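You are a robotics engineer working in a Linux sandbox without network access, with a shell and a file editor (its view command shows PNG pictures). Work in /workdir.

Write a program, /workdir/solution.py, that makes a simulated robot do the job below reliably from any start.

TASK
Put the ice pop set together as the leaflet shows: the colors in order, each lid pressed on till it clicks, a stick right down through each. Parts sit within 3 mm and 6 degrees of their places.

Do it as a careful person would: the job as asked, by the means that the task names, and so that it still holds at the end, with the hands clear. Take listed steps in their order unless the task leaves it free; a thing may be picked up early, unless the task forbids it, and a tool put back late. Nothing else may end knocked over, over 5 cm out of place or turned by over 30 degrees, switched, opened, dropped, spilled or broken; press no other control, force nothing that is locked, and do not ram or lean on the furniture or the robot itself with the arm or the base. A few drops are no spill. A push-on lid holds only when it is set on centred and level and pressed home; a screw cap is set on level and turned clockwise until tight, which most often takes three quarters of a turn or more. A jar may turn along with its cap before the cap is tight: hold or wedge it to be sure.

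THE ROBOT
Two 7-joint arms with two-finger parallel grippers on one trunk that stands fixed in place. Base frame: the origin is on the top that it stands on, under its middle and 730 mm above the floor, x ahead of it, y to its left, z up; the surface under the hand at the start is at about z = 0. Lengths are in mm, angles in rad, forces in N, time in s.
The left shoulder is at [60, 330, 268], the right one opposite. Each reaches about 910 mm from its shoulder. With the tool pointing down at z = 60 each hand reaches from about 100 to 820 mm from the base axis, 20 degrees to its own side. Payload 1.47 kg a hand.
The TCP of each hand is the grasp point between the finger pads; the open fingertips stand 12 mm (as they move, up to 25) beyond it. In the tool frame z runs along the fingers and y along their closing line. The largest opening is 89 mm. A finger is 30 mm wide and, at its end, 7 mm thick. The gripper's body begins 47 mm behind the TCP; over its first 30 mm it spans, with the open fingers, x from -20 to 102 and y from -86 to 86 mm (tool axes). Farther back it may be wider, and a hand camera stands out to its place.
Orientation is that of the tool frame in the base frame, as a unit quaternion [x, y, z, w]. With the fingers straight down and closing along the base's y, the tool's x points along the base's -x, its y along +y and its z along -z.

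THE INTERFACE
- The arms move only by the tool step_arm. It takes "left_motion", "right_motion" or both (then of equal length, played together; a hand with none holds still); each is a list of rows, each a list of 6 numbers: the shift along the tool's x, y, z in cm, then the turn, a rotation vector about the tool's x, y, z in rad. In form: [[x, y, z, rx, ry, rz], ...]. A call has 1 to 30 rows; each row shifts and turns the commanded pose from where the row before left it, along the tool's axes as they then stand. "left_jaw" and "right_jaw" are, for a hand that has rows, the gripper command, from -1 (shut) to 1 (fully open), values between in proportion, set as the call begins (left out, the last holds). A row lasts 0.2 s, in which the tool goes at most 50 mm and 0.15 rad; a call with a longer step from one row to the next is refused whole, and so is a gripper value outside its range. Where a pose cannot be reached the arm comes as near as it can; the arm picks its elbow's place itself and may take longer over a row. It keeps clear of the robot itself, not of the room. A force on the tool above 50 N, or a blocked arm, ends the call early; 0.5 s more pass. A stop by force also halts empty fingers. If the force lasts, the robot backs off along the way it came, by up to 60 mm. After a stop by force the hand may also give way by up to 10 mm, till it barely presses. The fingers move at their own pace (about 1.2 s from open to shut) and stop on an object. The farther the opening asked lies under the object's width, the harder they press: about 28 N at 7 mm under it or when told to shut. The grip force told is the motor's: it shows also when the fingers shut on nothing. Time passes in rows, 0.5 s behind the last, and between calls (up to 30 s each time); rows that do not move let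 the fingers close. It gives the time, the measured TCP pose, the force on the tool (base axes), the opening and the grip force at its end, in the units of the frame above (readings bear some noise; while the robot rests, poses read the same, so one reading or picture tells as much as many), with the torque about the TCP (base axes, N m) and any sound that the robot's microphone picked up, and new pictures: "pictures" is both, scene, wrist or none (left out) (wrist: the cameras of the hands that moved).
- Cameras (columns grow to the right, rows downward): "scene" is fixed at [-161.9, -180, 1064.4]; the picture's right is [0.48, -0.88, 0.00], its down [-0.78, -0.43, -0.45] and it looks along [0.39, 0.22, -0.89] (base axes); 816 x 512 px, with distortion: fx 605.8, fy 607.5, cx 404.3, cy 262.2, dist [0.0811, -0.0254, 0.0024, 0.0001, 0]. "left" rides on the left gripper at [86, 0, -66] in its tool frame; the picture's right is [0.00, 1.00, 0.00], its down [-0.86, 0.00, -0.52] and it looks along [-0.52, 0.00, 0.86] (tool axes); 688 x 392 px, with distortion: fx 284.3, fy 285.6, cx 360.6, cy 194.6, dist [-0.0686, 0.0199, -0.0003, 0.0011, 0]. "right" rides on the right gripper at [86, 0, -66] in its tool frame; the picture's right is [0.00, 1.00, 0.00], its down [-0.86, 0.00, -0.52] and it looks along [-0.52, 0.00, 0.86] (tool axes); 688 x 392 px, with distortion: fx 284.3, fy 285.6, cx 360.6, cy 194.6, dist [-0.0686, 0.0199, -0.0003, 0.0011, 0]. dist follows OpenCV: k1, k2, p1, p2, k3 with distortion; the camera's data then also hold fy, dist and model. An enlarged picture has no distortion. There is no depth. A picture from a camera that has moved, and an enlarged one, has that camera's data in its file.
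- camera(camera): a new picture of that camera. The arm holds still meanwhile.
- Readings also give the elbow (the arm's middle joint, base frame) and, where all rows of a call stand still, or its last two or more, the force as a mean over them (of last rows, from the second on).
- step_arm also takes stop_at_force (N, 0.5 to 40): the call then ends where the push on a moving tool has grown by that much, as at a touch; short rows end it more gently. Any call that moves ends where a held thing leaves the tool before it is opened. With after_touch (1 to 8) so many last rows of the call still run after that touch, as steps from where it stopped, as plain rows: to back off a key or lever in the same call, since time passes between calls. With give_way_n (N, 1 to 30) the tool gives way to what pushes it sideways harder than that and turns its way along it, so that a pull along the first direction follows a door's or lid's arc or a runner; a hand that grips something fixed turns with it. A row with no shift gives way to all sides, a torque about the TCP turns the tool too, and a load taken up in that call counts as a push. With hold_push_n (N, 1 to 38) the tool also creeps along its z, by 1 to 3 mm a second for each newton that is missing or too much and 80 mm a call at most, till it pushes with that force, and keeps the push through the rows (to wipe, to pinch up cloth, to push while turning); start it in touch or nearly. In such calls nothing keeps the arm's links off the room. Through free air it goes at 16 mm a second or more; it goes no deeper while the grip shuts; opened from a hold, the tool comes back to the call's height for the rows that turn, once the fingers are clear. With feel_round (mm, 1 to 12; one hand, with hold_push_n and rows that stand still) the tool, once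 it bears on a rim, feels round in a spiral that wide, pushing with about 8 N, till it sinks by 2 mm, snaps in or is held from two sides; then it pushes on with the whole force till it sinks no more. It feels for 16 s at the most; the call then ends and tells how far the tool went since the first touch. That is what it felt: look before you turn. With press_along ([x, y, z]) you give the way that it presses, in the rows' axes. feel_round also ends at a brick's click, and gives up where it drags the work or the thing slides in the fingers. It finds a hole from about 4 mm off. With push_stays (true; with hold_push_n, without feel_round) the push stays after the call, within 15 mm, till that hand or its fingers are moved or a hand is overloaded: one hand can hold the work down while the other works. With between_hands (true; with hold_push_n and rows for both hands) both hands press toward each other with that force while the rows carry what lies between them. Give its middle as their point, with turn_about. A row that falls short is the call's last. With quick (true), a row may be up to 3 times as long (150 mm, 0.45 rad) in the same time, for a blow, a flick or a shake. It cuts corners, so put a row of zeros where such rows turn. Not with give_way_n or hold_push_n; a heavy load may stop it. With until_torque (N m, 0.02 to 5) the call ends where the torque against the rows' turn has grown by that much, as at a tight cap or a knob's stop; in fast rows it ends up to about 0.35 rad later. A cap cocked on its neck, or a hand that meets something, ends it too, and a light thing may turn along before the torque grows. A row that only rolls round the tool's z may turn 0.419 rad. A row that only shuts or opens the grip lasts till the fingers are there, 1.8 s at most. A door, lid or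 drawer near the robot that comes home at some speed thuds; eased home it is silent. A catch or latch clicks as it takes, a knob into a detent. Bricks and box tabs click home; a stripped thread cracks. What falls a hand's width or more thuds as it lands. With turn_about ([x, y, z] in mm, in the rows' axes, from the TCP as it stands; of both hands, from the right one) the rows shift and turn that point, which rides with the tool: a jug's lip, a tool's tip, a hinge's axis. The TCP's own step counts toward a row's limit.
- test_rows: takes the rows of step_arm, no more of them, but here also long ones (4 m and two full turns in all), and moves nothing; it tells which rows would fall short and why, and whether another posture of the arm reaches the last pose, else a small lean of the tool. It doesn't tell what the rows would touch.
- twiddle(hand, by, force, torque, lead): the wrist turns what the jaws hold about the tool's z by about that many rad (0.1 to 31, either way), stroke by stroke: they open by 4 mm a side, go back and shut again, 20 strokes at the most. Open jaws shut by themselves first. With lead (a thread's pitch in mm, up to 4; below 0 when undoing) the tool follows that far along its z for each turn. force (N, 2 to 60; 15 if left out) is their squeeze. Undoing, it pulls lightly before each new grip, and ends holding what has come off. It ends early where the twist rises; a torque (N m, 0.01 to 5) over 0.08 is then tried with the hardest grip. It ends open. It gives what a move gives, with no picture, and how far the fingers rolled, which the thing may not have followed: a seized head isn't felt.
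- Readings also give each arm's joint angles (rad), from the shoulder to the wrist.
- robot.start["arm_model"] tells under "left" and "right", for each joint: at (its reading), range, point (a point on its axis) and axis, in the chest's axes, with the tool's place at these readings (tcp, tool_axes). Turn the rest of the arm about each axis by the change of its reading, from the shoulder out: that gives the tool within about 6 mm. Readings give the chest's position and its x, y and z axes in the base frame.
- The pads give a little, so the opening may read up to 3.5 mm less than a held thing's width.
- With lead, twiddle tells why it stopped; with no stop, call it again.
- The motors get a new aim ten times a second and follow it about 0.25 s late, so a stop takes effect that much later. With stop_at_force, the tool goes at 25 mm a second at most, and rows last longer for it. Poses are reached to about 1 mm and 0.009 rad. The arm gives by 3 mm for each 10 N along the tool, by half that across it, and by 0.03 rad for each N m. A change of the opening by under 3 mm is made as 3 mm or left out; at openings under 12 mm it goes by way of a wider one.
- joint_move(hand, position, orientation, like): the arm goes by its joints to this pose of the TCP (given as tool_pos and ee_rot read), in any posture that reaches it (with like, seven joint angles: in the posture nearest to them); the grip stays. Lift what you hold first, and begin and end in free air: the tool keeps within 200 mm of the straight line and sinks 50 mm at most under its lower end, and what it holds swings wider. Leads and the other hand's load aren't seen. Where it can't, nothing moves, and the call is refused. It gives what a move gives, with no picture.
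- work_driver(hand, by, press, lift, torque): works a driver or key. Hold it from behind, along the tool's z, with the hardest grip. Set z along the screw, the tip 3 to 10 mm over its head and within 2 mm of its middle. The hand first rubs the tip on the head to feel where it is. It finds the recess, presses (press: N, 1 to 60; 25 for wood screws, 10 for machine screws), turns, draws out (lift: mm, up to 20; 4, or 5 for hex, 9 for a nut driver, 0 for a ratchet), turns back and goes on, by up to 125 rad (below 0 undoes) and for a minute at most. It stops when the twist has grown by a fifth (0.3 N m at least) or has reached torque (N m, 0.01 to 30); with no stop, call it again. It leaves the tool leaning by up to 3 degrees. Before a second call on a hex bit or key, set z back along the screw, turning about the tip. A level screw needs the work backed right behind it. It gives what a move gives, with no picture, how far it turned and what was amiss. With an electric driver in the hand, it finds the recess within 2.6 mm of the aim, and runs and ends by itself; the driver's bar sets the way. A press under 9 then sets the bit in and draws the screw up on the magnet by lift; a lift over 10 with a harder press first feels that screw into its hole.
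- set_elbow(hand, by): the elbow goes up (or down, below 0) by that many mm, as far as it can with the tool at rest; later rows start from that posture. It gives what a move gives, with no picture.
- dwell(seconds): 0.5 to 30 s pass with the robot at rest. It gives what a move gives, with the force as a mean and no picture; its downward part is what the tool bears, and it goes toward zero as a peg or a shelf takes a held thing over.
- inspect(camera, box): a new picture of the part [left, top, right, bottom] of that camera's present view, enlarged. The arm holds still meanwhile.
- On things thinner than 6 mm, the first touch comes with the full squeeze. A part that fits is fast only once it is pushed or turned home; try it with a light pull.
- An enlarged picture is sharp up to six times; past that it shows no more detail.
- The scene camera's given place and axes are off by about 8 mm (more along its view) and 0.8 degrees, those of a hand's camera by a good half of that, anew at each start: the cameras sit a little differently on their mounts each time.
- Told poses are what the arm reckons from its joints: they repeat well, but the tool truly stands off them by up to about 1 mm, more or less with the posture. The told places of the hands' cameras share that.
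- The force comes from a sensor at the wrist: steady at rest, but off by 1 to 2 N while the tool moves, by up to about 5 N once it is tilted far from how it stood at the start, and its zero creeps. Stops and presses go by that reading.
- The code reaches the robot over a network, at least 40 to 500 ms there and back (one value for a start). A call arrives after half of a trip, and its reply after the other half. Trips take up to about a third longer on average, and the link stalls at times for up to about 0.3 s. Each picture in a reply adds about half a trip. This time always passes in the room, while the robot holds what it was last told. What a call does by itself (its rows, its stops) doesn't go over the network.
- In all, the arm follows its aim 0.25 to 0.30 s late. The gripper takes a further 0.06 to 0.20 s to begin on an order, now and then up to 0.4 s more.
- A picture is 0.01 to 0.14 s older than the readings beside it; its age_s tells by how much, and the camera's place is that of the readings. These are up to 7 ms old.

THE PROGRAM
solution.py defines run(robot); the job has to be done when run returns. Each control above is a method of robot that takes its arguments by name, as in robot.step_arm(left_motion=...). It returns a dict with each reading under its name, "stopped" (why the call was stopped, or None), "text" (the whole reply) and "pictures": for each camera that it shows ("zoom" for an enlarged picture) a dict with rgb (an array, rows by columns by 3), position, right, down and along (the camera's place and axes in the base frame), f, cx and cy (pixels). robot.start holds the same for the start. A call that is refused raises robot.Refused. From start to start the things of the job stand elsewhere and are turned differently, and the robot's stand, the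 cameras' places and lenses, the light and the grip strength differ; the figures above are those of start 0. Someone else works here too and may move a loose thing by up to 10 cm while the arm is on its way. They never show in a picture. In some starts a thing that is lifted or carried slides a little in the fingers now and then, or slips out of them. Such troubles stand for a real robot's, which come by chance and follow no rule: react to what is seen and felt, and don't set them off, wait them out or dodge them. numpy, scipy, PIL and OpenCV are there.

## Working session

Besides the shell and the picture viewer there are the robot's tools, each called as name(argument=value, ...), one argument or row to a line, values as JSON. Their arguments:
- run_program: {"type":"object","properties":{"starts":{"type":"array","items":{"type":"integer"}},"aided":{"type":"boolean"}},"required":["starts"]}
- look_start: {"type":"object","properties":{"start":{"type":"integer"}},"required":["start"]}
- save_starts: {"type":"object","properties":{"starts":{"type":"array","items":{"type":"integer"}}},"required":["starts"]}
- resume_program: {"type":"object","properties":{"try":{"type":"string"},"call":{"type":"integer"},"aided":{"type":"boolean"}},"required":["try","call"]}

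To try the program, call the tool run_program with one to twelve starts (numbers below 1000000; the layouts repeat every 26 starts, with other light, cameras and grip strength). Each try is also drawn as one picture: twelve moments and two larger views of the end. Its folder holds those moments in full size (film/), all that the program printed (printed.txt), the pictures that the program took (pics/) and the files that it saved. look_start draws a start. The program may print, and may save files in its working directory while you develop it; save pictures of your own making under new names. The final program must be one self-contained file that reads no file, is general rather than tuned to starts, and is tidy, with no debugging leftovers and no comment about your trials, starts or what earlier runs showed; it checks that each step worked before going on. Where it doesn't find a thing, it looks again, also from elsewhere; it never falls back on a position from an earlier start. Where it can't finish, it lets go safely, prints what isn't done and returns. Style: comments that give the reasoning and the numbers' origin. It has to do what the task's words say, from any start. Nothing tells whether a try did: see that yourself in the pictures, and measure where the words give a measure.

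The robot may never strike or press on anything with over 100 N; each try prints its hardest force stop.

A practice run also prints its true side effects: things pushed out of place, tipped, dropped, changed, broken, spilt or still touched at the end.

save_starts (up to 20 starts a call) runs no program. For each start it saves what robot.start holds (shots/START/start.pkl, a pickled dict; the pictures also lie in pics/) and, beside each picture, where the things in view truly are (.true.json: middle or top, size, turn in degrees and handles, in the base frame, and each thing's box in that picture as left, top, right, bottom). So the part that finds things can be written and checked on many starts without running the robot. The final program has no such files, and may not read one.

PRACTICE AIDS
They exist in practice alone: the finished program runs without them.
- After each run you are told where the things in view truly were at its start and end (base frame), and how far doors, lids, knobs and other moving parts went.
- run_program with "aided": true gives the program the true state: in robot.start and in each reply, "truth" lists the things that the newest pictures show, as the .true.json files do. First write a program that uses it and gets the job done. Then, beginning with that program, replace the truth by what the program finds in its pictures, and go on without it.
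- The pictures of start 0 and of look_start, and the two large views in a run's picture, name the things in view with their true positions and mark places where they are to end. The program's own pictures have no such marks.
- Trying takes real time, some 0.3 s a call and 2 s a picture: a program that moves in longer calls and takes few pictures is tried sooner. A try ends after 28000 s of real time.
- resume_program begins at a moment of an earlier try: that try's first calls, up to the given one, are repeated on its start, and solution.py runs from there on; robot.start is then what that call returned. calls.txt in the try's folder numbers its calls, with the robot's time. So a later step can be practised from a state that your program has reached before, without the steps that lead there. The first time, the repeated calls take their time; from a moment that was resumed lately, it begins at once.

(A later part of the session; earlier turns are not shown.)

```bash
cd /workdir && cat src/a_geometry.py src/b_vision.py
```

```text
"""Puts the ice pop set together: stands, rack plate, molds, lids, sticks, as on the leaflet.

Everything is found by fitting models of the parts to the hand cameras' pictures. The two arms
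disagree by a millimetre or more, so the hand that carries a part also measures its seat.
Lengths are in mm, angles in degrees (joint angles in rad), poses are 4 x 4 matrices.
"""
import collections
import contextlib
import copy
import itertools

import cv2
import numpy as np
from scipy import ndimage
from scipy.sparse.csgraph import dijkstra
from scipy.spatial.transform import Rotation

HANDS = ("left", "right")
UP = np.array([0.0, 0.0, 1.0])


class Trouble(Exception):
    """A step did not work; the message says which."""


class Blocked(Trouble):
    """An arm did not get where it was sent."""


class Misfit(Trouble):
    """A part, still in the hand, did not go home."""


class Missing(Trouble):
    """A thing is not where it was last seen."""

    def __init__(self, thing, how="is not where it was"):
        super().__init__(f"the {thing.name} {how}")
        self.thing = thing


class Dropped(Missing):
    """A part has left the hand."""


# ---------------------------------------------------------------------------------------------
# Frames
# ---------------------------------------------------------------------------------------------

def frame(at=(0, 0, 0), yaw=0.0, pitch=0.0, roll=0.0):
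    pose = np.eye(4)
    pose[:3, :3] = Rotation.from_euler("ZYX", [yaw, pitch, roll], degrees=True).as_matrix()
    pose[:3, 3] = at
    return pose


def screw(step):
    """The pose of six numbers: a shift and a rotation vector."""
    pose = np.eye(4)
    pose[:3, :3] = Rotation.from_rotvec(step[3:], degrees=True).as_matrix()
    pose[:3, 3] = step[:3]
    return pose


def inverse(pose):
    return np.linalg.inv(pose)


def carry(pose, points):
    return np.asarray(points, float) @ pose[:3, :3].T + pose[:3, 3]


def shifted(pose, by):
    return frame(by) @ pose


def yaw_of(pose):
    """Where the pose heads. Its y tells that, for y stays level when a part tips over."""
    return np.degrees(np.arctan2(-pose[0, 1], pose[1, 1]))


def lean_of(pose):
    """The angle between the pose's z and straight up."""
    return np.degrees(np.arccos(np.clip(pose[2, 2], -1, 1)))


def distance(a, b):
    return np.linalg.norm(a[:3, 3] - b[:3, 3])


def angle_between(a, b):
    return np.degrees(Rotation.from_matrix(a[:3, :3].T @ b[:3, :3]).magnitude())


def wrapped(angle, period=360.0):
    return (angle + period / 2) % period - period / 2


def unit(vectors):
    return vectors / np.maximum(np.linalg.norm(vectors, axis=-1, keepdims=True), 1e-9)


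def tool_down(at, yaw=0.0, tilt=0.0):
    """Fingers down. At yaw 0 the camera is on the -x side; at tilt 31 it looks straight down."""
    return frame(at, yaw, 180.0 + tilt)


# ---------------------------------------------------------------------------------------------
# Shapes: unions of convex pieces, for outlines in pictures and for clearance
# ---------------------------------------------------------------------------------------------

class Piece:
    """A convex piece: its corners, and what encloses it: a box of these half sizes, grown
    sideways by radius and then to all sides by padding."""

    def __init__(self, corners, middle, half, radius=0.0, padding=0.0):
        self.corners = np.array(corners, float)
        self.middle = np.array(middle, float)
        self.size = np.array([*half, radius, padding], float)


def box(x, y, z):
    spans = np.array([x, y, z], float)
    return Piece(list(itertools.product(*spans)), spans.mean(1), abs(np.diff(spans))[:, 0] / 2)


def ring(radius, z, centre=(0, 0), count=40):
    turn = np.arange(count) * 2 * np.pi / count
    return np.c_[centre[0] + radius * np.cos(turn), centre[1] + radius * np.sin(turn),
                 np.full(count, float(z))]


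def lathe(*profile, centre=(0, 0)):
    """A turned piece from a convex profile of (radius, z)."""
    radii, heights = np.array(profile, float).T
    return Piece(np.vstack([ring(r, z, centre) for r, z in profile]),
                 (*centre, (heights.min() + heights.max()) / 2),
                 (0, 0, np.ptp(heights) / 2), radii.max())


def outline(x, y, z):
    """A level rectangle, counter-clockwise from above."""
    return np.array([[x[0], y[0], z], [x[1], y[0], z], [x[1], y[1], z], [x[0], y[1], z]], float)


class Shape:
    """pieces make the silhouette; marks are (paint, loop): level loops of edges inside it,
    with that paint to their left as seen from above; holes are loops that one sees through.
    The paint "any" stands for a change of colour either way."""

    def __init__(self, pieces, marks=(), holes=(), period=0.0, silhouette="own", blind=None, lit=None,
                 solid=None):
        self.pieces, self.marks, self.holes = pieces, marks, holes
        self.solid = solid or pieces    # what is in the way, where that is less than the pieces
        self.period = period            # it looks the same after this turn; 0 if it is round
        self.silhouette = silhouette    # the paint within the silhouette; None if it is of no use
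        self.blind = blind              # tells which edge points cannot be trusted
        self.lit = lit                  # the part of it that shows its paint even in the shade
        self.corners = np.vstack([piece.corners for piece in pieces])
        self.low, self.high = self.corners.min(0), self.corners.max(0)
        self.middle = (self.low + self.high) / 2
        self.radius = np.linalg.norm(self.corners - self.middle, axis=1).max()

    def lying(self, lean):
        """Its pose on the table, with its middle over the origin, when it leans so toward +x."""
        pose = frame(pitch=lean)
        return shifted(pose, -np.r_[carry(pose, self.middle)[:2], carry(pose, self.corners)[:, 2].min()])


class Thing:
    """A part or a piece of the room."""

    def __init__(self, name, shape, paint=None, pose=None):
        self.name, self.shape, self.paint, self.pose = name, shape, paint, pose
        self.grip = None        # its pose in the tool while a hand holds it
        self.base = None        # the tray or block that it stands in
        self.offset = None      # its pose in that base, while the base is looked for
        self.former = None      # its pose before it was picked up or missed
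        self.seated = False

    def at(self, pose):
        return Thing(self.name, self.shape, self.paint, pose)

    @property
    def middle(self):
        return carry(self.pose, self.shape.middle)


def capsule(start, end, radius):
    """A thing with round ends between two points."""
    length = np.linalg.norm(np.subtract(end, start))
    ball = [(radius * np.cos(a), radius * np.sin(a)) for a in np.radians([0, 40, 75])]
    corners = [ring(r, z, count=10) for r, h in ball for z in (-h, length + h)]
    corners += [ring(radius, z, count=10) for z in np.arange(60, length, 60)]
    pose = frame(start)
    pose[:3, :3] = Rotation.align_vectors([np.subtract(end, start)], [UP])[0].as_matrix()
    piece = Piece(np.vstack(corners), (0, 0, length / 2), (0, 0, length / 2), padding=radius)
    return Thing("robot", Shape([piece]), pose=pose)


class Solids:
    """The prisms round the pieces of some things; tells how far points are from them."""

    def __init__(self, things):
        self.things = things
        pieces = [(thing.pose, piece) for thing in things for piece in thing.shape.solid]
        self.poses = np.array([pose for pose, _ in pieces]).reshape(-1, 4, 4)
        self.middles = np.array([carry(pose, piece.middle) for pose, piece in pieces]).reshape(-1, 3)
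        self.sizes = np.array([piece.size for _, piece in pieces]).reshape(-1, 5)
        halves = self.sizes[:, :3] + self.sizes[:, 3:4] * (1, 1, 0) + self.sizes[:, 4:]
        self.extents = (abs(self.poses[:, :3, :3]) @ halves[..., None])[..., 0]

    def distance(self, points, within=60.0):
        """Distances beyond within are told as within; inside a prism they are below zero."""
        flat = points.reshape(-1, 3)
        nearest = np.full(len(flat), float(within))
        columns = np.ascontiguousarray(flat.T)
        lows, highs = self.middles - self.extents - within, self.middles + self.extents + within
        for k in np.flatnonzero((lows < flat.max(0)).all(1) & (highs > flat.min(0)).all(1)):
            near = np.flatnonzero(((columns > lows[k, :, None]) & (columns < highs[k, :, None])).all(0))
            x, y, z = (abs((flat[near] - self.middles[k]) @ self.poses[k, :3, :3]) - self.sizes[k, :3]).T
            side = (np.hypot(np.maximum(x, 0), np.maximum(y, 0))
                    + np.minimum(np.maximum(x, y), 0) - self.sizes[k, 3])
            gap = (np.hypot(np.maximum(side, 0), np.maximum(z, 0))
                   + np.minimum(np.maximum(side, z), 0) - self.sizes[k, 4])
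            nearest[near] = np.minimum(nearest[near], gap)
        return nearest.reshape(points.shape[:-1])

    def hide(self, points, eye, step=4.0, margin=1.5):
        """Whether the way from each point to the eye is blocked, or nearly so."""
        if not len(points):
            return np.zeros(0, bool)
        ways = eye - points
        lengths = np.linalg.norm(ways, axis=1)[:, None]
        along = np.minimum(np.arange(step + 1, lengths.max(), step), lengths - 20) / lengths
        return (self.distance(points[:, None] + along[..., None] * ways[:, None], margin + 2) < margin).any(1)


# The parts' sizes come from enlarged pictures of them, taken from several sides. Each has its
# origin in the middle of its underside. The tray's white strip is on its -y side, so along its
# +x the colours follow as the leaflet's view from above shows them.
COLOURS = ("red", "orange", "yellow", "green", "purple")
PITCH = 50.0                    # between the molds
SOCKET_X, PEG_Y = 138.0, 17.0   # the stands' places in the tray, their pegs' places on them
TRAY_FLOOR, SOCKET_TOP = 4.0, 18.0
STAND_TOP, PEG_TOP = 68.0, 82.0
PLATE_TOP = 10.0
COLLAR_UNDERSIDE, COLLAR_TOP, MOLD_TOP = 62.0, 66.0, 80.0
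LID_DECK, LID_TOP = 12.0, 24.0
STICK_LENGTH, STICK_PITCH = 135.0, 36.0
BLOCK_TOP, BLOCK_HOLE_FLOOR = 30.0, 5.0

STRIP = outline((-100, 100), (-45.5, -33.5), TRAY_FLOOR + 0.4)
STRIP_AND_LABELS = Shape([box((-160, 160), (-50, -33), (0, 12))])
SOCKETS = [box((x - 13.5, x + 13.5), (-31.5, 31.5), (TRAY_FLOOR, SOCKET_TOP)) for x in (-SOCKET_X, SOCKET_X)]
TRAY = Shape([box((-160, 160), (-50, 50), (0, 12))] + SOCKETS,
             marks=[("white", STRIP)], holes=[STRIP], period=360,
             solid=[box((-160, 160), (-50, 50), (0, TRAY_FLOOR))] + SOCKETS
             + [box((-160, 160), (side * 46, side * 50), (0, 12)) for side in (-1, 1)]
             + [box((side * 156, side * 160), (-50, 50), (0, 12)) for side in (-1, 1)],
             # The rim may hide the strip's outer edge, and white labels cover the wall beside it.
             blind=lambda p: (p[:, 1] < -43) & (p[:, 2] < 11) & ((p[:, 2] > 1) | (abs(p[:, 0]) > 96)))
STAND = Shape([box((-10, 10), (-28, 28), (0, 16)), box((-6, 6), (-28, 28), (16, STAND_TOP))]
              + [lathe((3.5, STAND_TOP), (3.5, 80.8), (2.3, PEG_TOP), centre=(0, y))
                 for y in (-PEG_Y, PEG_Y)],
              # In the shade its white sides take the colour of whatever they face.
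              marks=[("any", outline((-5.9, 5.9), (-27.9, 27.9), STAND_TOP)),
                     ("any", outline((-9.9, 9.9), (-27.9, 27.9), 16))]
              + [("any", ring(2.3, PEG_TOP, (0, y), 16)) for y in (-PEG_Y, PEG_Y)],
              period=180, silhouette="any", lit=Shape([box((-6, 6), (-28, 28), (STAND_TOP, STAND_TOP + 1))]))
PLATE_HOLES = ([ring(18.23, PLATE_TOP, (PITCH * i, 0))[::-1] for i in range(-2, 3)]
               + [ring(4.2, PLATE_TOP, (x, y), 16)[::-1]
                  for x in (-SOCKET_X, SOCKET_X) for y in (-PEG_Y, PEG_Y)])
PLATE = Shape([box((-150, 150), (-28, 28), (0, PLATE_TOP))],
              marks=[("white", loop) for loop in
                     PLATE_HOLES + [outline((-150, 150), (-28.1, 28.1), PLATE_TOP)]],
              holes=PLATE_HOLES[:5], period=180, silhouette=None)
MOLD = Shape([lathe((13.2, 0), (18.15, COLLAR_UNDERSIDE)),
              lathe((21.5, COLLAR_UNDERSIDE), (21.5, COLLAR_TOP)),
              lathe((18.5, COLLAR_TOP), (18.5, 79), (17.5, MOLD_TOP))],
             marks=[("light", ring(14.95, MOLD_TOP)[::-1])])
LID = Shape([lathe((22.15, 0), (22.15, LID_DECK)), lathe((8, LID_DECK), (8, LID_TOP))],
            marks=[("light", ring(3.5, 22, count=20)[::-1])])
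STICK = Shape([lathe((2.4, 0), (3, 0.6), (3, STICK_LENGTH - 0.6), (2.4, STICK_LENGTH))],
              silhouette="any")
BLOCK = Shape([box((-93, 93), (-30, 30), (0, BLOCK_TOP))], period=180)
# The leaflet lies on a wedge, 420 wide and 303 up its slope, which leans toward its frame's +x.
BOARD_LEAN = 30.0
BOARD = Shape([Piece([(x, y, z) for y in (-210, 210) for x, z in ((0, 0), (0, 303), (170, 98))],
                     (85, 0, 151.5), (85, 210, 151.5))], period=360, silhouette="any",
              lit=Shape([box((0, 1), (-210, 210), (0, 303))]))

# The leans at which a fallen part comes to rest on the table, as follows from its shape: a stand on
# its foot and top, a mold on its base and collar, a lid on its deck and chimney; or upside down.
FALLEN = {STAND: [94.4], PLATE: [], MOLD: [82.4, 180], LID: [140, 180], STICK: [90]}


def restated(shape, pose, reverse=False):
    """The same place, told so that a round part's y is level. A stick or the plate is the same
    end for end; it is told with its z upward, or with reverse the other way round."""
    if shape in (STICK, PLATE) and (lean_of(pose) > 90) != reverse:
        pose = pose @ frame(2 * shape.middle, roll=180)
    if not shape.period and 3 < lean_of(pose) < 177:
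        pose = frame(pose[:3, 3], np.degrees(np.arctan2(pose[1, 2], pose[0, 2])), lean_of(pose))
    return pose


def fingertip_reach(gap):
    """How far the fingertips stand beyond the TCP: they swing on links 55 mm long."""
    return np.sqrt(55.0 ** 2 - (gap / 2 - 9.0) ** 2) - 30.0


def finger_shape(gap):
    """Pads, their backs, knuckles and links, in the tool frame."""
    tip = fingertip_reach(gap)
    return Shape([box((-wide, wide), (side * (gap / 2 + inner), side * (gap / 2 + outer)),
                      (tip - start, tip - end))
                  for side in (-1, 1) for wide, inner, outer, start, end in
                  ((15, 0, 7, 40, 0), (10, 5, 12, 45, 14), (13, 0, 17, 58, 39),
                   (13, -4, 32, 75, 53))])


# ---------------------------------------------------------------------------------------------
# Pictures
# ---------------------------------------------------------------------------------------------

# Each paint's hue and how far it strays in light and shade, once the table is made gray.
HUES = {"red": (1, 9), "orange": (22, 8), "yellow": (46, 11), "green": (135, 22),
        "purple": (272, 25), "teal": (186, 18), "brown": (18, 14), "wood": (30, 12)}
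TOOL_TO_CAMERA = frame((86.5, 0, -67), 0, -31.1) @ frame(yaw=90)   # as the robot tells it


def smoothstep(values, low, high):
    return np.clip((values - low) / (high - low), 0, 1)


class View:
    """A picture with its camera. mount is the camera's true pose in its told one; gray is the
    table's colour, which a wide picture measures for itself."""

    def __init__(self, picture, mount, gap, gray=None, robot=(), arm=None):
        self.arm = arm
        self.robot = list(robot)        # the robot's own links as they stood, which may be in view
        self.told = np.eye(4)
        axes = np.column_stack([picture[name] for name in ("right", "down", "along")])
        self.told[:3, :3] = Rotation.from_matrix(axes).as_matrix()
        self.told[:3, 3] = picture["position"]
        self.focal = np.array([picture["f"], picture.get("fy", picture["f"])])
        self.centre = np.array([picture["cx"], picture["cy"]])
        self.lens = np.array(picture.get("dist", np.zeros(5)), float)
        self.height, self.width = picture["rgb"].shape[:2]
        self.remount(mount)
        self.mask_fingers(gap)
        rgb = cv2.GaussianBlur(picture["rgb"].astype(np.float32), (0, 0), 0.8)
        self.gray = self._table_colour(rgb) if gray is None else gray
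        self.rgb = rgb / self.gray.astype(np.float32)          # the table is now about (1, 1, 1)
        self.hue, self.saturation, self.value = cv2.split(cv2.cvtColor(self.rgb, cv2.COLOR_RGB2HSV))
        self._maps = {}

    def remount(self, mount):
        self.pose = self.told @ mount
        self.eye = self.pose[:3, 3]

    def mask_fingers(self, gap):
        fingers = self.draw(finger_shape(gap), self.told @ inverse(TOOL_TO_CAMERA))
        self.clear = ~cv2.dilate(fingers, np.ones((3, 3)), iterations=int(self.focal[0] / 40)).astype(bool)

    def with_gap(self, gap):
        view = copy.copy(self)
        view.mask_fingers(gap)
        return view

    def from_tool(self, tool):
        """The same camera with the tool elsewhere, to tell what it would see from there."""
        view = copy.copy(self)
        view.told = tool @ TOOL_TO_CAMERA
        view.remount(np.eye(4))
        return view

    def sees(self, points, obstacles, step):
        pixels = self.project(points)
        seen = sample(self.clear.astype(np.uint8), pixels[None])[0] > 0
        seen[seen] = ~obstacles.hide(points[seen], self.eye, step)
        return seen

    def _table_colour(self, rgb):
        """The table is the commonest gray; the paper is twice as light, the fingers are black."""
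        pixels = rgb[self.clear][::7]
        top = pixels.max(1)
        grays = pixels[(np.ptp(pixels, axis=1) < 0.26 * top) & (top > 45) & (top < 165)]
        if len(grays) < 100:
            return np.full(3, 100.0)
        level = grays.mean(1)
        return np.median(grays[abs(level / np.percentile(level, 40) - 1) < 0.25], axis=0)

    def project(self, points):
        local = (points - self.eye) @ self.pose[:3, :3]
        x, y = np.moveaxis(local[..., :2] / np.maximum(local[..., 2:], 5.0), -1, 0)
        k1, k2, p1, p2 = self.lens[:4]
        r = np.minimum(x * x + y * y, 2.5)      # the lens formula holds within the picture only
        gain = 1 + r * (k1 + r * k2)
        bent = np.stack([x * gain + 2 * p1 * x * y * (r < 2.5) + p2 * (r + 2 * x * x) * (r < 2.5),
                         y * gain + p1 * (r + 2 * y * y) * (r < 2.5) + 2 * p2 * x * y * (r < 2.5)], -1)
        return bent * self.focal + self.centre

    def onto(self, pixels, z):
        """Where the pixels' rays meet the level z."""
        matrix = np.array([[self.focal[0], 0, self.centre[0]], [0, self.focal[1], self.centre[1]],
                           [0, 0, 1]])
        flat = cv2.undistortPoints(np.array(pixels, float).reshape(-1, 1, 2), matrix, self.lens)
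        rays = np.c_[flat[:, 0], np.ones(len(flat))] @ self.pose[:3, :3].T
        return self.eye + rays * ((z - self.eye[2]) / np.minimum(rays[:, 2], -1e-3))[:, None]

    def inside(self, pixels, margin=0):
        return ((pixels >= margin) & (pixels <= (self.width - 1 - margin,
                                                 self.height - 1 - margin))).all(-1)

    def scale_at(self, point):
        """Pixels to the mm at that point."""
        return self.focal[0] / max((point - self.eye) @ self.pose[:3, 2], 30.0)

    def draw(self, shape, pose, window=None):
        """The shape's silhouette as a mask of the picture, or of a (left, top, right, bottom)."""
        left, top, right, bottom = window or (0, 0, self.width, self.height)
        mask = np.zeros((bottom - top, right - left), np.uint8)
        loops = [(piece.corners, 1) for piece in shape.pieces] + [(h, 0) for h in shape.holes]
        for corners, paint in loops:
            pixels = self._in_front(carry(pose, corners))
            if len(pixels):
                hull = cv2.convexHull(np.rint((pixels - (left, top)) * 16).astype(np.int32))
                cv2.fillConvexPoly(mask, hull, paint, shift=4)
        return mask

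    def _in_front(self, points):
        """The pixels of those points that are in front of the camera."""
        return np.clip(self.project(points[(points - self.eye) @ self.pose[:3, 2] > 5]), -8000, 8000)

    def silhouette(self, thing):
        return self.draw(thing.shape, thing.pose)

    def window(self, thing, grow=0.0):
        """(left, top, right, bottom) round the thing within the picture; None if out of view."""
        pixels = self._in_front(carry(thing.pose, thing.shape.corners))
        if not len(pixels):
            return None
        margin = grow * np.ptp(pixels, axis=0).min() + 3
        low = np.maximum(pixels.min(0) - margin, 0).astype(int)
        high = np.minimum(pixels.max(0) + margin, (self.width, self.height)).astype(int)
        return (*low.tolist(), *high.tolist()) if (high - low > 4).all() else None

    def _hue_match(self, paint):
        hue, spread = HUES[paint]
        return 1 / (1 + (wrapped(self.hue - hue) / (1.2 * spread)) ** 4)

    def likeness(self, paint):
        """How much each pixel looks like that paint, from 0 to 1."""
        if ("likeness", paint) not in self._maps:
            if paint == "white":
                # White in shade is no lighter than the table in the light, so compare it with
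                # the table close by.
                table = self.table_mask().astype(np.float32)
                nearby = ((cv2.GaussianBlur(table * self.value, (0, 0), 9) + 0.01)
                          / (cv2.GaussianBlur(table, (0, 0), 9) + 0.01))
                like = smoothstep(self.value / nearby, 1.12, 1.4) * smoothstep(-self.saturation, -0.3, -0.2)
            else:
                like = self._hue_match(paint) * smoothstep(self.value, 0.08, 0.16)
                if paint == "brown":
                    like *= smoothstep(self.saturation, 0.2, 0.35) * smoothstep(-self.value, -1.15, -0.85)
                elif paint == "wood":       # paler than the orange parts, lighter than the block
                    like *= (smoothstep(self.saturation, 0.15, 0.25) * smoothstep(-self.saturation, -0.72, -0.58)
                             * smoothstep(self.value, 0.8, 1.1))
                elif paint in COLOURS[:3]:
                    like *= smoothstep(self.saturation, 0.35, 0.5)
                else:
                    like *= smoothstep(self.saturation, 0.2, 0.35)
            self._maps["likeness", paint] = like.astype(np.float32)
        return self._maps["likeness", paint]

    def slopes(self, paint, blur, coarse):
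        """The height of steps in that paint, along the columns and along the rows. The likeness
        ignores shading, which suits a coarse search; the plain amount puts edges where they are."""
        key = "slopes", paint, blur, coarse
        if key not in self._maps:
            if paint == "light":
                amount = self.value
            elif paint == "any":
                red, green, blue = cv2.split(self.rgb)
                level = (red + green + blue) / 3 + 0.2
                amount = cv2.merge([0.8 * np.log(level), (red - blue) / level,
                                    (green - (red + blue) / 2) / level])
            elif paint == "white":
                amount = self.rgb.min(2)
            elif coarse:
                amount = self.likeness(paint)
            else:
                amount = self._hue_match(paint) * self.saturation * self.value
            amount = cv2.GaussianBlur(amount.astype(np.float32), (0, 0), blur)
            self._maps[key] = np.dstack(np.gradient(amount, axis=(1, 0))) * np.float32(2.5 * np.hypot(blur, 1))
        return self._maps[key]

    def table_mask(self):
        level = cv2.GaussianBlur(self.value, (0, 0), 1.2)
        slope = np.hypot(*np.gradient(np.log(level + 0.05)))
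        plain = (self.saturation < 0.2) & (level > 0.45) & (slope < 0.025) & self.clear
        labels, count = ndimage.label(plain)
        ids = 1 + np.flatnonzero(np.bincount(labels.ravel(), minlength=count + 1)[1:] > 1500)
        if not len(ids):
            return np.zeros_like(plain)
        return np.isin(labels, ids[np.array(ndimage.median(level, labels, ids)) < 1.22])


def find_table(views):
    """The gray table's four edges, from its wooden rim, as (outward normal, distance from the
    origin, whether it was seen). For an edge out of view, the distance is that of the farthest
    bit of table in view."""
    tops, rims = [], []
    for view in views:
        table = view.table_mask()
        wood = (abs(wrapped(view.hue - 30)) < 14) & (view.saturation > 0.3) & (view.value > 0.9)
        beside = cv2.dilate(table.astype(np.uint8), np.ones((11, 11))).astype(bool)
        first = wood & ~cv2.erode(wood.astype(np.uint8), np.ones((3, 3))).astype(bool)
        for found, mask, stride in ((tops, table, 23), (rims, first & beside & view.clear, 1)):
            pixels = np.argwhere(mask)[::stride, ::-1]
            if len(pixels):
                points = view.onto(pixels, 0.0)
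                found.append(points[np.linalg.norm(points - view.eye, axis=1) < 1100, :2])
    if not tops or not rims:
        return []
    tops, rims = np.vstack(tops), np.vstack(rims)

    def edge(angle):
        """The count of rim points on the best line with little table beyond it, and its place."""
        normal = np.array([np.cos(np.radians(angle)), np.sin(np.radians(angle))])
        most, bound = np.percentile(tops @ normal, [88, 98])
        counts, places = np.histogram(rims @ normal, np.arange(most, bound + 300, 4.0))
        counts = np.convolve(counts, [1, 2, 1], "same")
        return counts.max(), places[counts.argmax()], normal, bound

    square = max(np.arange(0, 90, 0.5),
                 key=lambda angle: sum(edge(angle + 90 * k)[0] ** 2 for k in range(4)))
    sides = []
    for angle in square + 90 * np.arange(4):
        count, place, normal, bound = edge(angle)
        sides.append((np.r_[normal, 0.0], place if count > 60 else bound, count > 60))
    return sides
```

```bash
cd /workdir && cat src/c_fitting.py src/d_finding.py
```

```text
# ---------------------------------------------------------------------------------------------
# Measuring: a part's edges are fitted to those in the pictures
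# ---------------------------------------------------------------------------------------------

def sample(image, pixels, outside=0.0):
    """The image at an array of pixels (rows x columns x 2), interpolated."""
    return cv2.remap(image, pixels.astype(np.float32), None, cv2.INTER_LINEAR,
                     borderMode=cv2.BORDER_CONSTANT, borderValue=[outside] * 4)


class Edges:
    """Points on the edges that a view should show of a thing: where they lie on the thing, the
    way inward in the picture and the paint that lies that way."""

    def __init__(self, view, thing, others):
        shape, pose = thing.shape, thing.pose
        eye_level = carry(inverse(pose), view.eye)[2]
        loops = [(paint, loop, False) for paint, loop in shape.marks if loop[0, 2] < eye_level]
        for piece in shape.pieces if shape.silhouette else ():
            pixels = view.project(carry(pose, piece.corners)).astype(np.float32)
            order = cv2.convexHull(pixels, clockwise=True, returnPoints=False)[:, 0]
            loops.append((thing.paint if shape.silhouette == "own" else "any", piece.corners[order], True))
        covered = view.draw(shape, pose)
        for other in others.things if thing.paint in COLOURS else ():
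            if other.paint == thing.paint:      # a lid has no outline against its mold
                covered |= view.silhouette(other)
        itself = Solids([thing])
        self.scale = view.scale_at(thing.middle)
        spacing = max(1.0, 3.0 / self.scale)
        points, normals, paints = [], [], []
        for paint, loop, is_silhouette in loops:
            loop = np.vstack([loop, loop[:1]])
            run = np.r_[0, np.cumsum(np.linalg.norm(np.diff(loop, axis=0), axis=1))]
            stops = np.arange(spacing / 2, run[-1], max(spacing, run[-1] / 300))
            here, ahead = (np.column_stack([np.interp(stops + by, run, c) for c in loop.T])
                           for by in (0, 0.02))
            pixels = view.project(carry(pose, here))
            way = view.project(carry(pose, ahead)) - pixels
            inward = unit(way)[:, ::-1] * (1, -1)
            keep = view.inside(pixels, 6) & (sample(view.clear.astype(np.uint8), pixels[None])[0] > 0)
            keep &= np.linalg.norm(way, axis=1) > 0.004 * self.scale      # not end on
            if is_silhouette:
                keep &= sample(covered, (pixels - 2.5 * inward)[None])[0] == 0
            elif paint == "any":
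                keep &= ~itself.hide(carry(pose, here), view.eye, margin=-0.3)
            points.append(here[keep])
            normals.append(inward[keep])
            paints += [paint] * int(keep.sum())
        points, normals = np.vstack(points), np.vstack(normals)
        keep = ~others.hide(carry(pose, points), view.eye)
        if shape.blind:
            keep &= ~shape.blind(points)
        self.view, self.points, self.normals = view, points[keep], normals[keep]
        self.paints = np.array(paints, dtype=str)[keep]

    def steps(self, pixels, blur, coarse=False):
        """By how much the paint rises inward, at rows of trial pixels for the points."""
        rise = np.zeros(pixels.shape[:2], np.float32)
        for paint in set(self.paints):
            mine = self.paints == paint
            slopes = sample(self.view.slopes(paint, blur, coarse), pixels[:, mine])
            half = slopes.shape[2] // 2
            across = (slopes[..., :half] * self.normals[mine, :1]
                      + slopes[..., half:] * self.normals[mine, 1:])
            rise[:, mine] = across[..., 0] if half == 1 else np.linalg.norm(across, axis=2)
        return rise

    def match(self, pose, reach):
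        """Looks up to reach pixels to both sides for the true edge; near ones count for more."""
        pixels = self.view.project(carry(pose, self.points))
        offsets = np.arange(-reach - 1, reach + 1.01, 0.5)
        rise = self.steps(pixels + offsets[:, None, None] * self.normals, 0.8)
        before, here, after = rise[:-2], rise[1:-1], rise[2:]
        merit = here * ((here >= before) & (here > after)) / (1 + (offsets[1:-1, None] / reach * 2) ** 2)
        pick = merit.argmax(0), np.arange(len(pixels))
        bend = np.minimum(before[pick] - 2 * here[pick] + after[pick], -1e-6)
        found = offsets[1:-1][pick[0]] + 0.25 * (before[pick] - after[pick]) / bend
        self.found = pixels + np.clip(found, -reach - 1, reach + 1)[:, None] * self.normals
        self.weight = smoothstep(here[pick], 0.02, 0.08) * (merit[pick] > 0)

    def misses(self, pose, inset=0.0):
        offsets = self.view.project(carry(pose, self.points)) - self.found
        return (offsets * self.normals).sum(1) + inset * self.scale


class Doubt:
    """How far a thing may be from its pose: standard deviations along and round the axes of a
    frame. By default that is the thing's own frame."""

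    def __init__(self, thing, spread, about=None):
        self.spread = np.maximum(np.array(spread, float), 1e-3)
        self.about = thing.pose if about is None else about
        self.within = inverse(self.about) @ thing.pose

    def pose(self, step):
        return self.about @ screw(step) @ self.within


def snap(edges, doubt):
    """The step within the doubt that lays most edge points on edges: a random search that
    narrows round its best, on ever sharper pictures. It needs no close first guess."""
    random = np.random.default_rng(0)
    best = np.zeros(6)
    for narrowing in (1.6, 0.45, 0.15):
        def pixels_at(step):
            return edges.view.project(carry(doubt.pose(step), edges.points))
        pixels = pixels_at(best)
        flow = np.array([pixels_at(best + 0.1 * change) - pixels for change in np.diag(doubt.spread)]) * 10
        trials = random.normal(0, narrowing, (900, 6)) * (np.arange(900) > 0)[:, None]
        blur = np.clip(0.2 * narrowing * np.sqrt((flow ** 2).sum((0, 2)).mean()), 1.0, 8.0)
        rise = edges.steps(pixels + np.tensordot(trials, flow, 1), round(blur), coarse=True)
        doubtful = ((best / doubt.spread + trials) ** 2).sum(1)
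        best = best + trials[(np.sqrt(np.maximum(rise, 0)).mean(1) - 0.002 * doubtful).argmax()] * doubt.spread
    return best


def fit(views, thing, others, spread, about=None, mount=None):
    """Gives the thing's pose and the share of its edge that lies on an edge of the pictures.
    With mount, the camera's mount is fitted as well and comes as a third result."""
    doubt = Doubt(thing, spread, about)
    # The unknowns: the pose; how far bevels and blur set the edges in, which would otherwise pass
    # for distance; and the mount.
    scale = np.r_[doubt.spread, 0.3, [3.0] * 3, [0.6] * 3][:7 if mount is None else 13]
    state = np.zeros(len(scale))
    groups = []
    for view in views:
        edges = Edges(view, thing, others)
        if len(edges.points) >= 15:
            loose = doubt if mount is None else Doubt(thing, (5, 5, 3, 0.5, 0.5, 1.5))
            step = snap(edges, loose)
            edges = Edges(view, thing.at(loose.pose(step)), others)
            if len(edges.points) >= 15:
                edges.match(loose.pose(step), 4)
                groups.append(edges)
                state[:6] = step if mount is None else 0

    def misses(state):
        if mount is not None:
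            for view in views:
                view.remount(mount @ screw(state[7:]))
        pose = doubt.pose(state[:6])
        return np.concatenate([edges.misses(pose, state[6]) for edges in groups])

    for tolerances in ((6, 3, 1.5), (1.5, 1, 0.8), (0.8, 0.8, 0.8)):
        if groups:
            # Neighbouring points err together, by the pixel and by the model's faults alike.
            weight = np.concatenate([edges.weight / (2.5 + (0.5 * edges.scale) ** 2) for edges in groups])
            for tolerance in tolerances:
                now = misses(state)
                slope = np.column_stack([misses(state + 0.01 * change) - now for change in np.diag(scale)]) * 100
                trust = weight / (1 + (now / tolerance) ** 2)
                state = state - scale * np.linalg.solve(slope.T * trust @ slope + np.eye(len(scale)),
                                                        slope.T * trust @ now + state / scale)
            misses(state)
        pose = doubt.pose(state[:6])
        groups = [edges for edges in (Edges(edges.view, thing.at(pose), others) for edges in groups)
                  if len(edges.points)]
        for edges in groups:
            edges.match(pose, 3)
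    found = [edges.weight * (abs(edges.misses(pose, state[6])) < 0.8 + 0.2 * edges.scale) for edges in groups]
    share = np.concatenate(found).mean() if found else 0.0
    return (pose, share) + (() if mount is None else (mount @ screw(state[7:]),))


# ---------------------------------------------------------------------------------------------
# Finding: patches of a part's paint suggest places, and its silhouette in all views decides
# ---------------------------------------------------------------------------------------------

class Search:
    """Looks for one thing in some views. What the known things cover tells nothing either way,
    unless its paint shows there: it may stand in front of them, or lie on them."""

    def __init__(self, views, thing, known, allowed):
        self.thing, self.allowed = thing, allowed
        # The robot and the leaflet may pass for any paint, and blurred warm colours for wood.
        alike = (None, thing.paint, *(COLOURS[:3] if thing.paint == "wood" else ()))
        self.views = []
        for view in views:
            free, paint = view.clear.copy(), view.likeness(thing.paint)
            for other in known + view.robot:
                if view.window(other):
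                    covered = view.draw(Shape(other.shape.pieces), other.pose)
                    covered = cv2.dilate(covered, np.ones((3, 3)), iterations=int(view.focal[0] / 400) + 2) > 0
                    if thing.shape in FALLEN and other.shape is not BOARD and other.paint not in alike:
                        covered &= paint < 0.5
                    if thing.paint == "white" and other.shape is TRAY:
                        covered |= cv2.dilate(view.draw(STRIP_AND_LABELS, other.pose), np.ones((5, 5))) > 0
                    free &= ~covered
            self.views.append((view, free, paint * free))

    def overlap(self, pose, views=None):
        """The share that silhouette and paint have in common; less where little of it shows."""
        shape, common, joint = self.thing.shape, 0.0, 0.0
        for view, free, paint in views or self.views:
            window = view.window(self.thing.at(pose), grow=0.2)
            if window:
                part = np.s_[window[1]:window[3], window[0]:window[2]]
                drawn = view.draw(shape, pose, window) * free[part]
                lit = shape.lit if lean_of(pose) < 45 else None
                due = drawn if lit is None else drawn * (0.2 + 0.8 * view.draw(lit, pose, window))
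                whole = cv2.contourArea(cv2.convexHull(
                    view.project(carry(pose, (lit or shape).corners)).astype(np.float32))) + 1
                common += (due * paint[part]).sum() / whole
                joint += (due + (1 - drawn) * paint[part]).sum() / whole
        return common / (joint + 0.3)

    def patches(self):
        """Each view's patches of the paint that are of about the right size, by their middle pixels."""
        shape = self.thing.shape
        for entry in self.views:
            view, _, paint = entry
            patches = cv2.morphologyEx((paint > 0.5).astype(np.uint8), cv2.MORPH_CLOSE, np.ones((5, 5)))
            _, _, stats, centres = cv2.connectedComponentsWithStats(patches)
            for area, centre in zip(stats[1:, cv2.CC_STAT_AREA], centres[1:]):
                size = area / (shape.radius * view.scale_at(view.onto(centre, 20)[0])) ** 2
                if (0.015 if shape is STICK else 0.08) < size < 6:
                    yield entry, centre

    def guess(self, entry, at, lean):
        """The pose with its middle there and that lean that best explains this one view."""
        shape = self.thing.shape
        turns = np.arange(0, 360 if lean % 180 else shape.period or 1, 6 if shape is STICK else 15)
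        return max((frame(at, turn, lean) @ frame(-shape.middle) for turn in turns),
                   key=lambda pose: self.overlap(pose, [entry]))

    def on_the_table(self, lean):
        """(overlap, pose) of the likeliest place where it rests on the table with that lean."""
        height = carry(self.thing.shape.lying(lean), self.thing.shape.middle)[2]
        places = [(entry, entry[0].onto(centre, height)[0]) for entry, centre in self.patches()]
        return self.best([self.guess(entry, at, lean) for entry, at in places if self.allowed(at)], False)

    def anywhere(self):
        """The same, but it may lean on other things or lie on them. The other views tell how far
        along its ray a patch is."""
        blurred = [(view, cv2.GaussianBlur(paint, (0, 0), 4 * view.focal[0] / 300)) for view, _, paint in self.views]
        places = []
        for entry, centre in self.patches():
            ray = entry[0].onto([centre] * 26, np.arange(3, 133, 5))
            support = sum(sample(paint, view.project(ray)[None])[0] for view, paint in blurred)
            at = np.average(ray, 0, np.exp(8 * support))
            if self.allowed(at):
                places.append((support.max(), entry, at))
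        places.sort(key=lambda place: -place[0])
        leans = range(0, 91, 15) if self.thing.shape in (STICK, PLATE) else range(0, 181, 20)
        return self.best([self.thing.former] + [self.guess(entry, at, lean) for _, entry, at in places[:6]
                                                for lean in leans], True)

    def best(self, guesses, propped):
        found = []
        for score, pose in sorted(((self.overlap(pose), pose) for pose in guesses), key=lambda pair: -pair[0]):
            if len(found) < (7 if propped else 4) and score > 0.1 and all(
                    distance(pose, other) > 20 or angle_between(pose, other) > 30 for _, other in found):
                found.append(self.polish(pose, propped))
        return max((pair for pair in found if self.allowed(pair[1][:3, 3])), key=lambda pair: pair[0],
                   default=(0, None))

    def polish(self, pose, propped):
        """Slides and turns it on the table, and if propped also along and round its own axes, in
        ever smaller steps."""
        shape = self.thing.shape
        score = self.overlap(pose)
        sliding = [0, 1, 5] if shape.period or lean_of(pose) > 10 else [0, 1]
        step = max(shape.radius / 3, 12.0)
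        while step > 1 - 0.5 * propped:
            steps = np.diag([step] * 3 + [np.degrees(step / shape.radius)] * 3)
            own = pose @ frame(shape.middle)
            level = frame(own[:3, 3], yaw_of(pose))
            moves = [(level, steps[k]) for k in sliding] + [(own, change) for change in steps] * propped
            trials = [about @ screw(sign * change) @ inverse(about) @ pose for about, change in moves for sign in (-1, 1)]
            trials = [shifted(trial, max(-carry(trial, shape.corners)[:, 2].min(), 0) * UP) for trial in trials]
            better, moved = max(((self.overlap(trial), trial) for trial in trials), key=lambda pair: pair[0])
            if better > score + 1e-3:
                score, pose = better, moved
            else:
                step /= 2
        return score, pose
```

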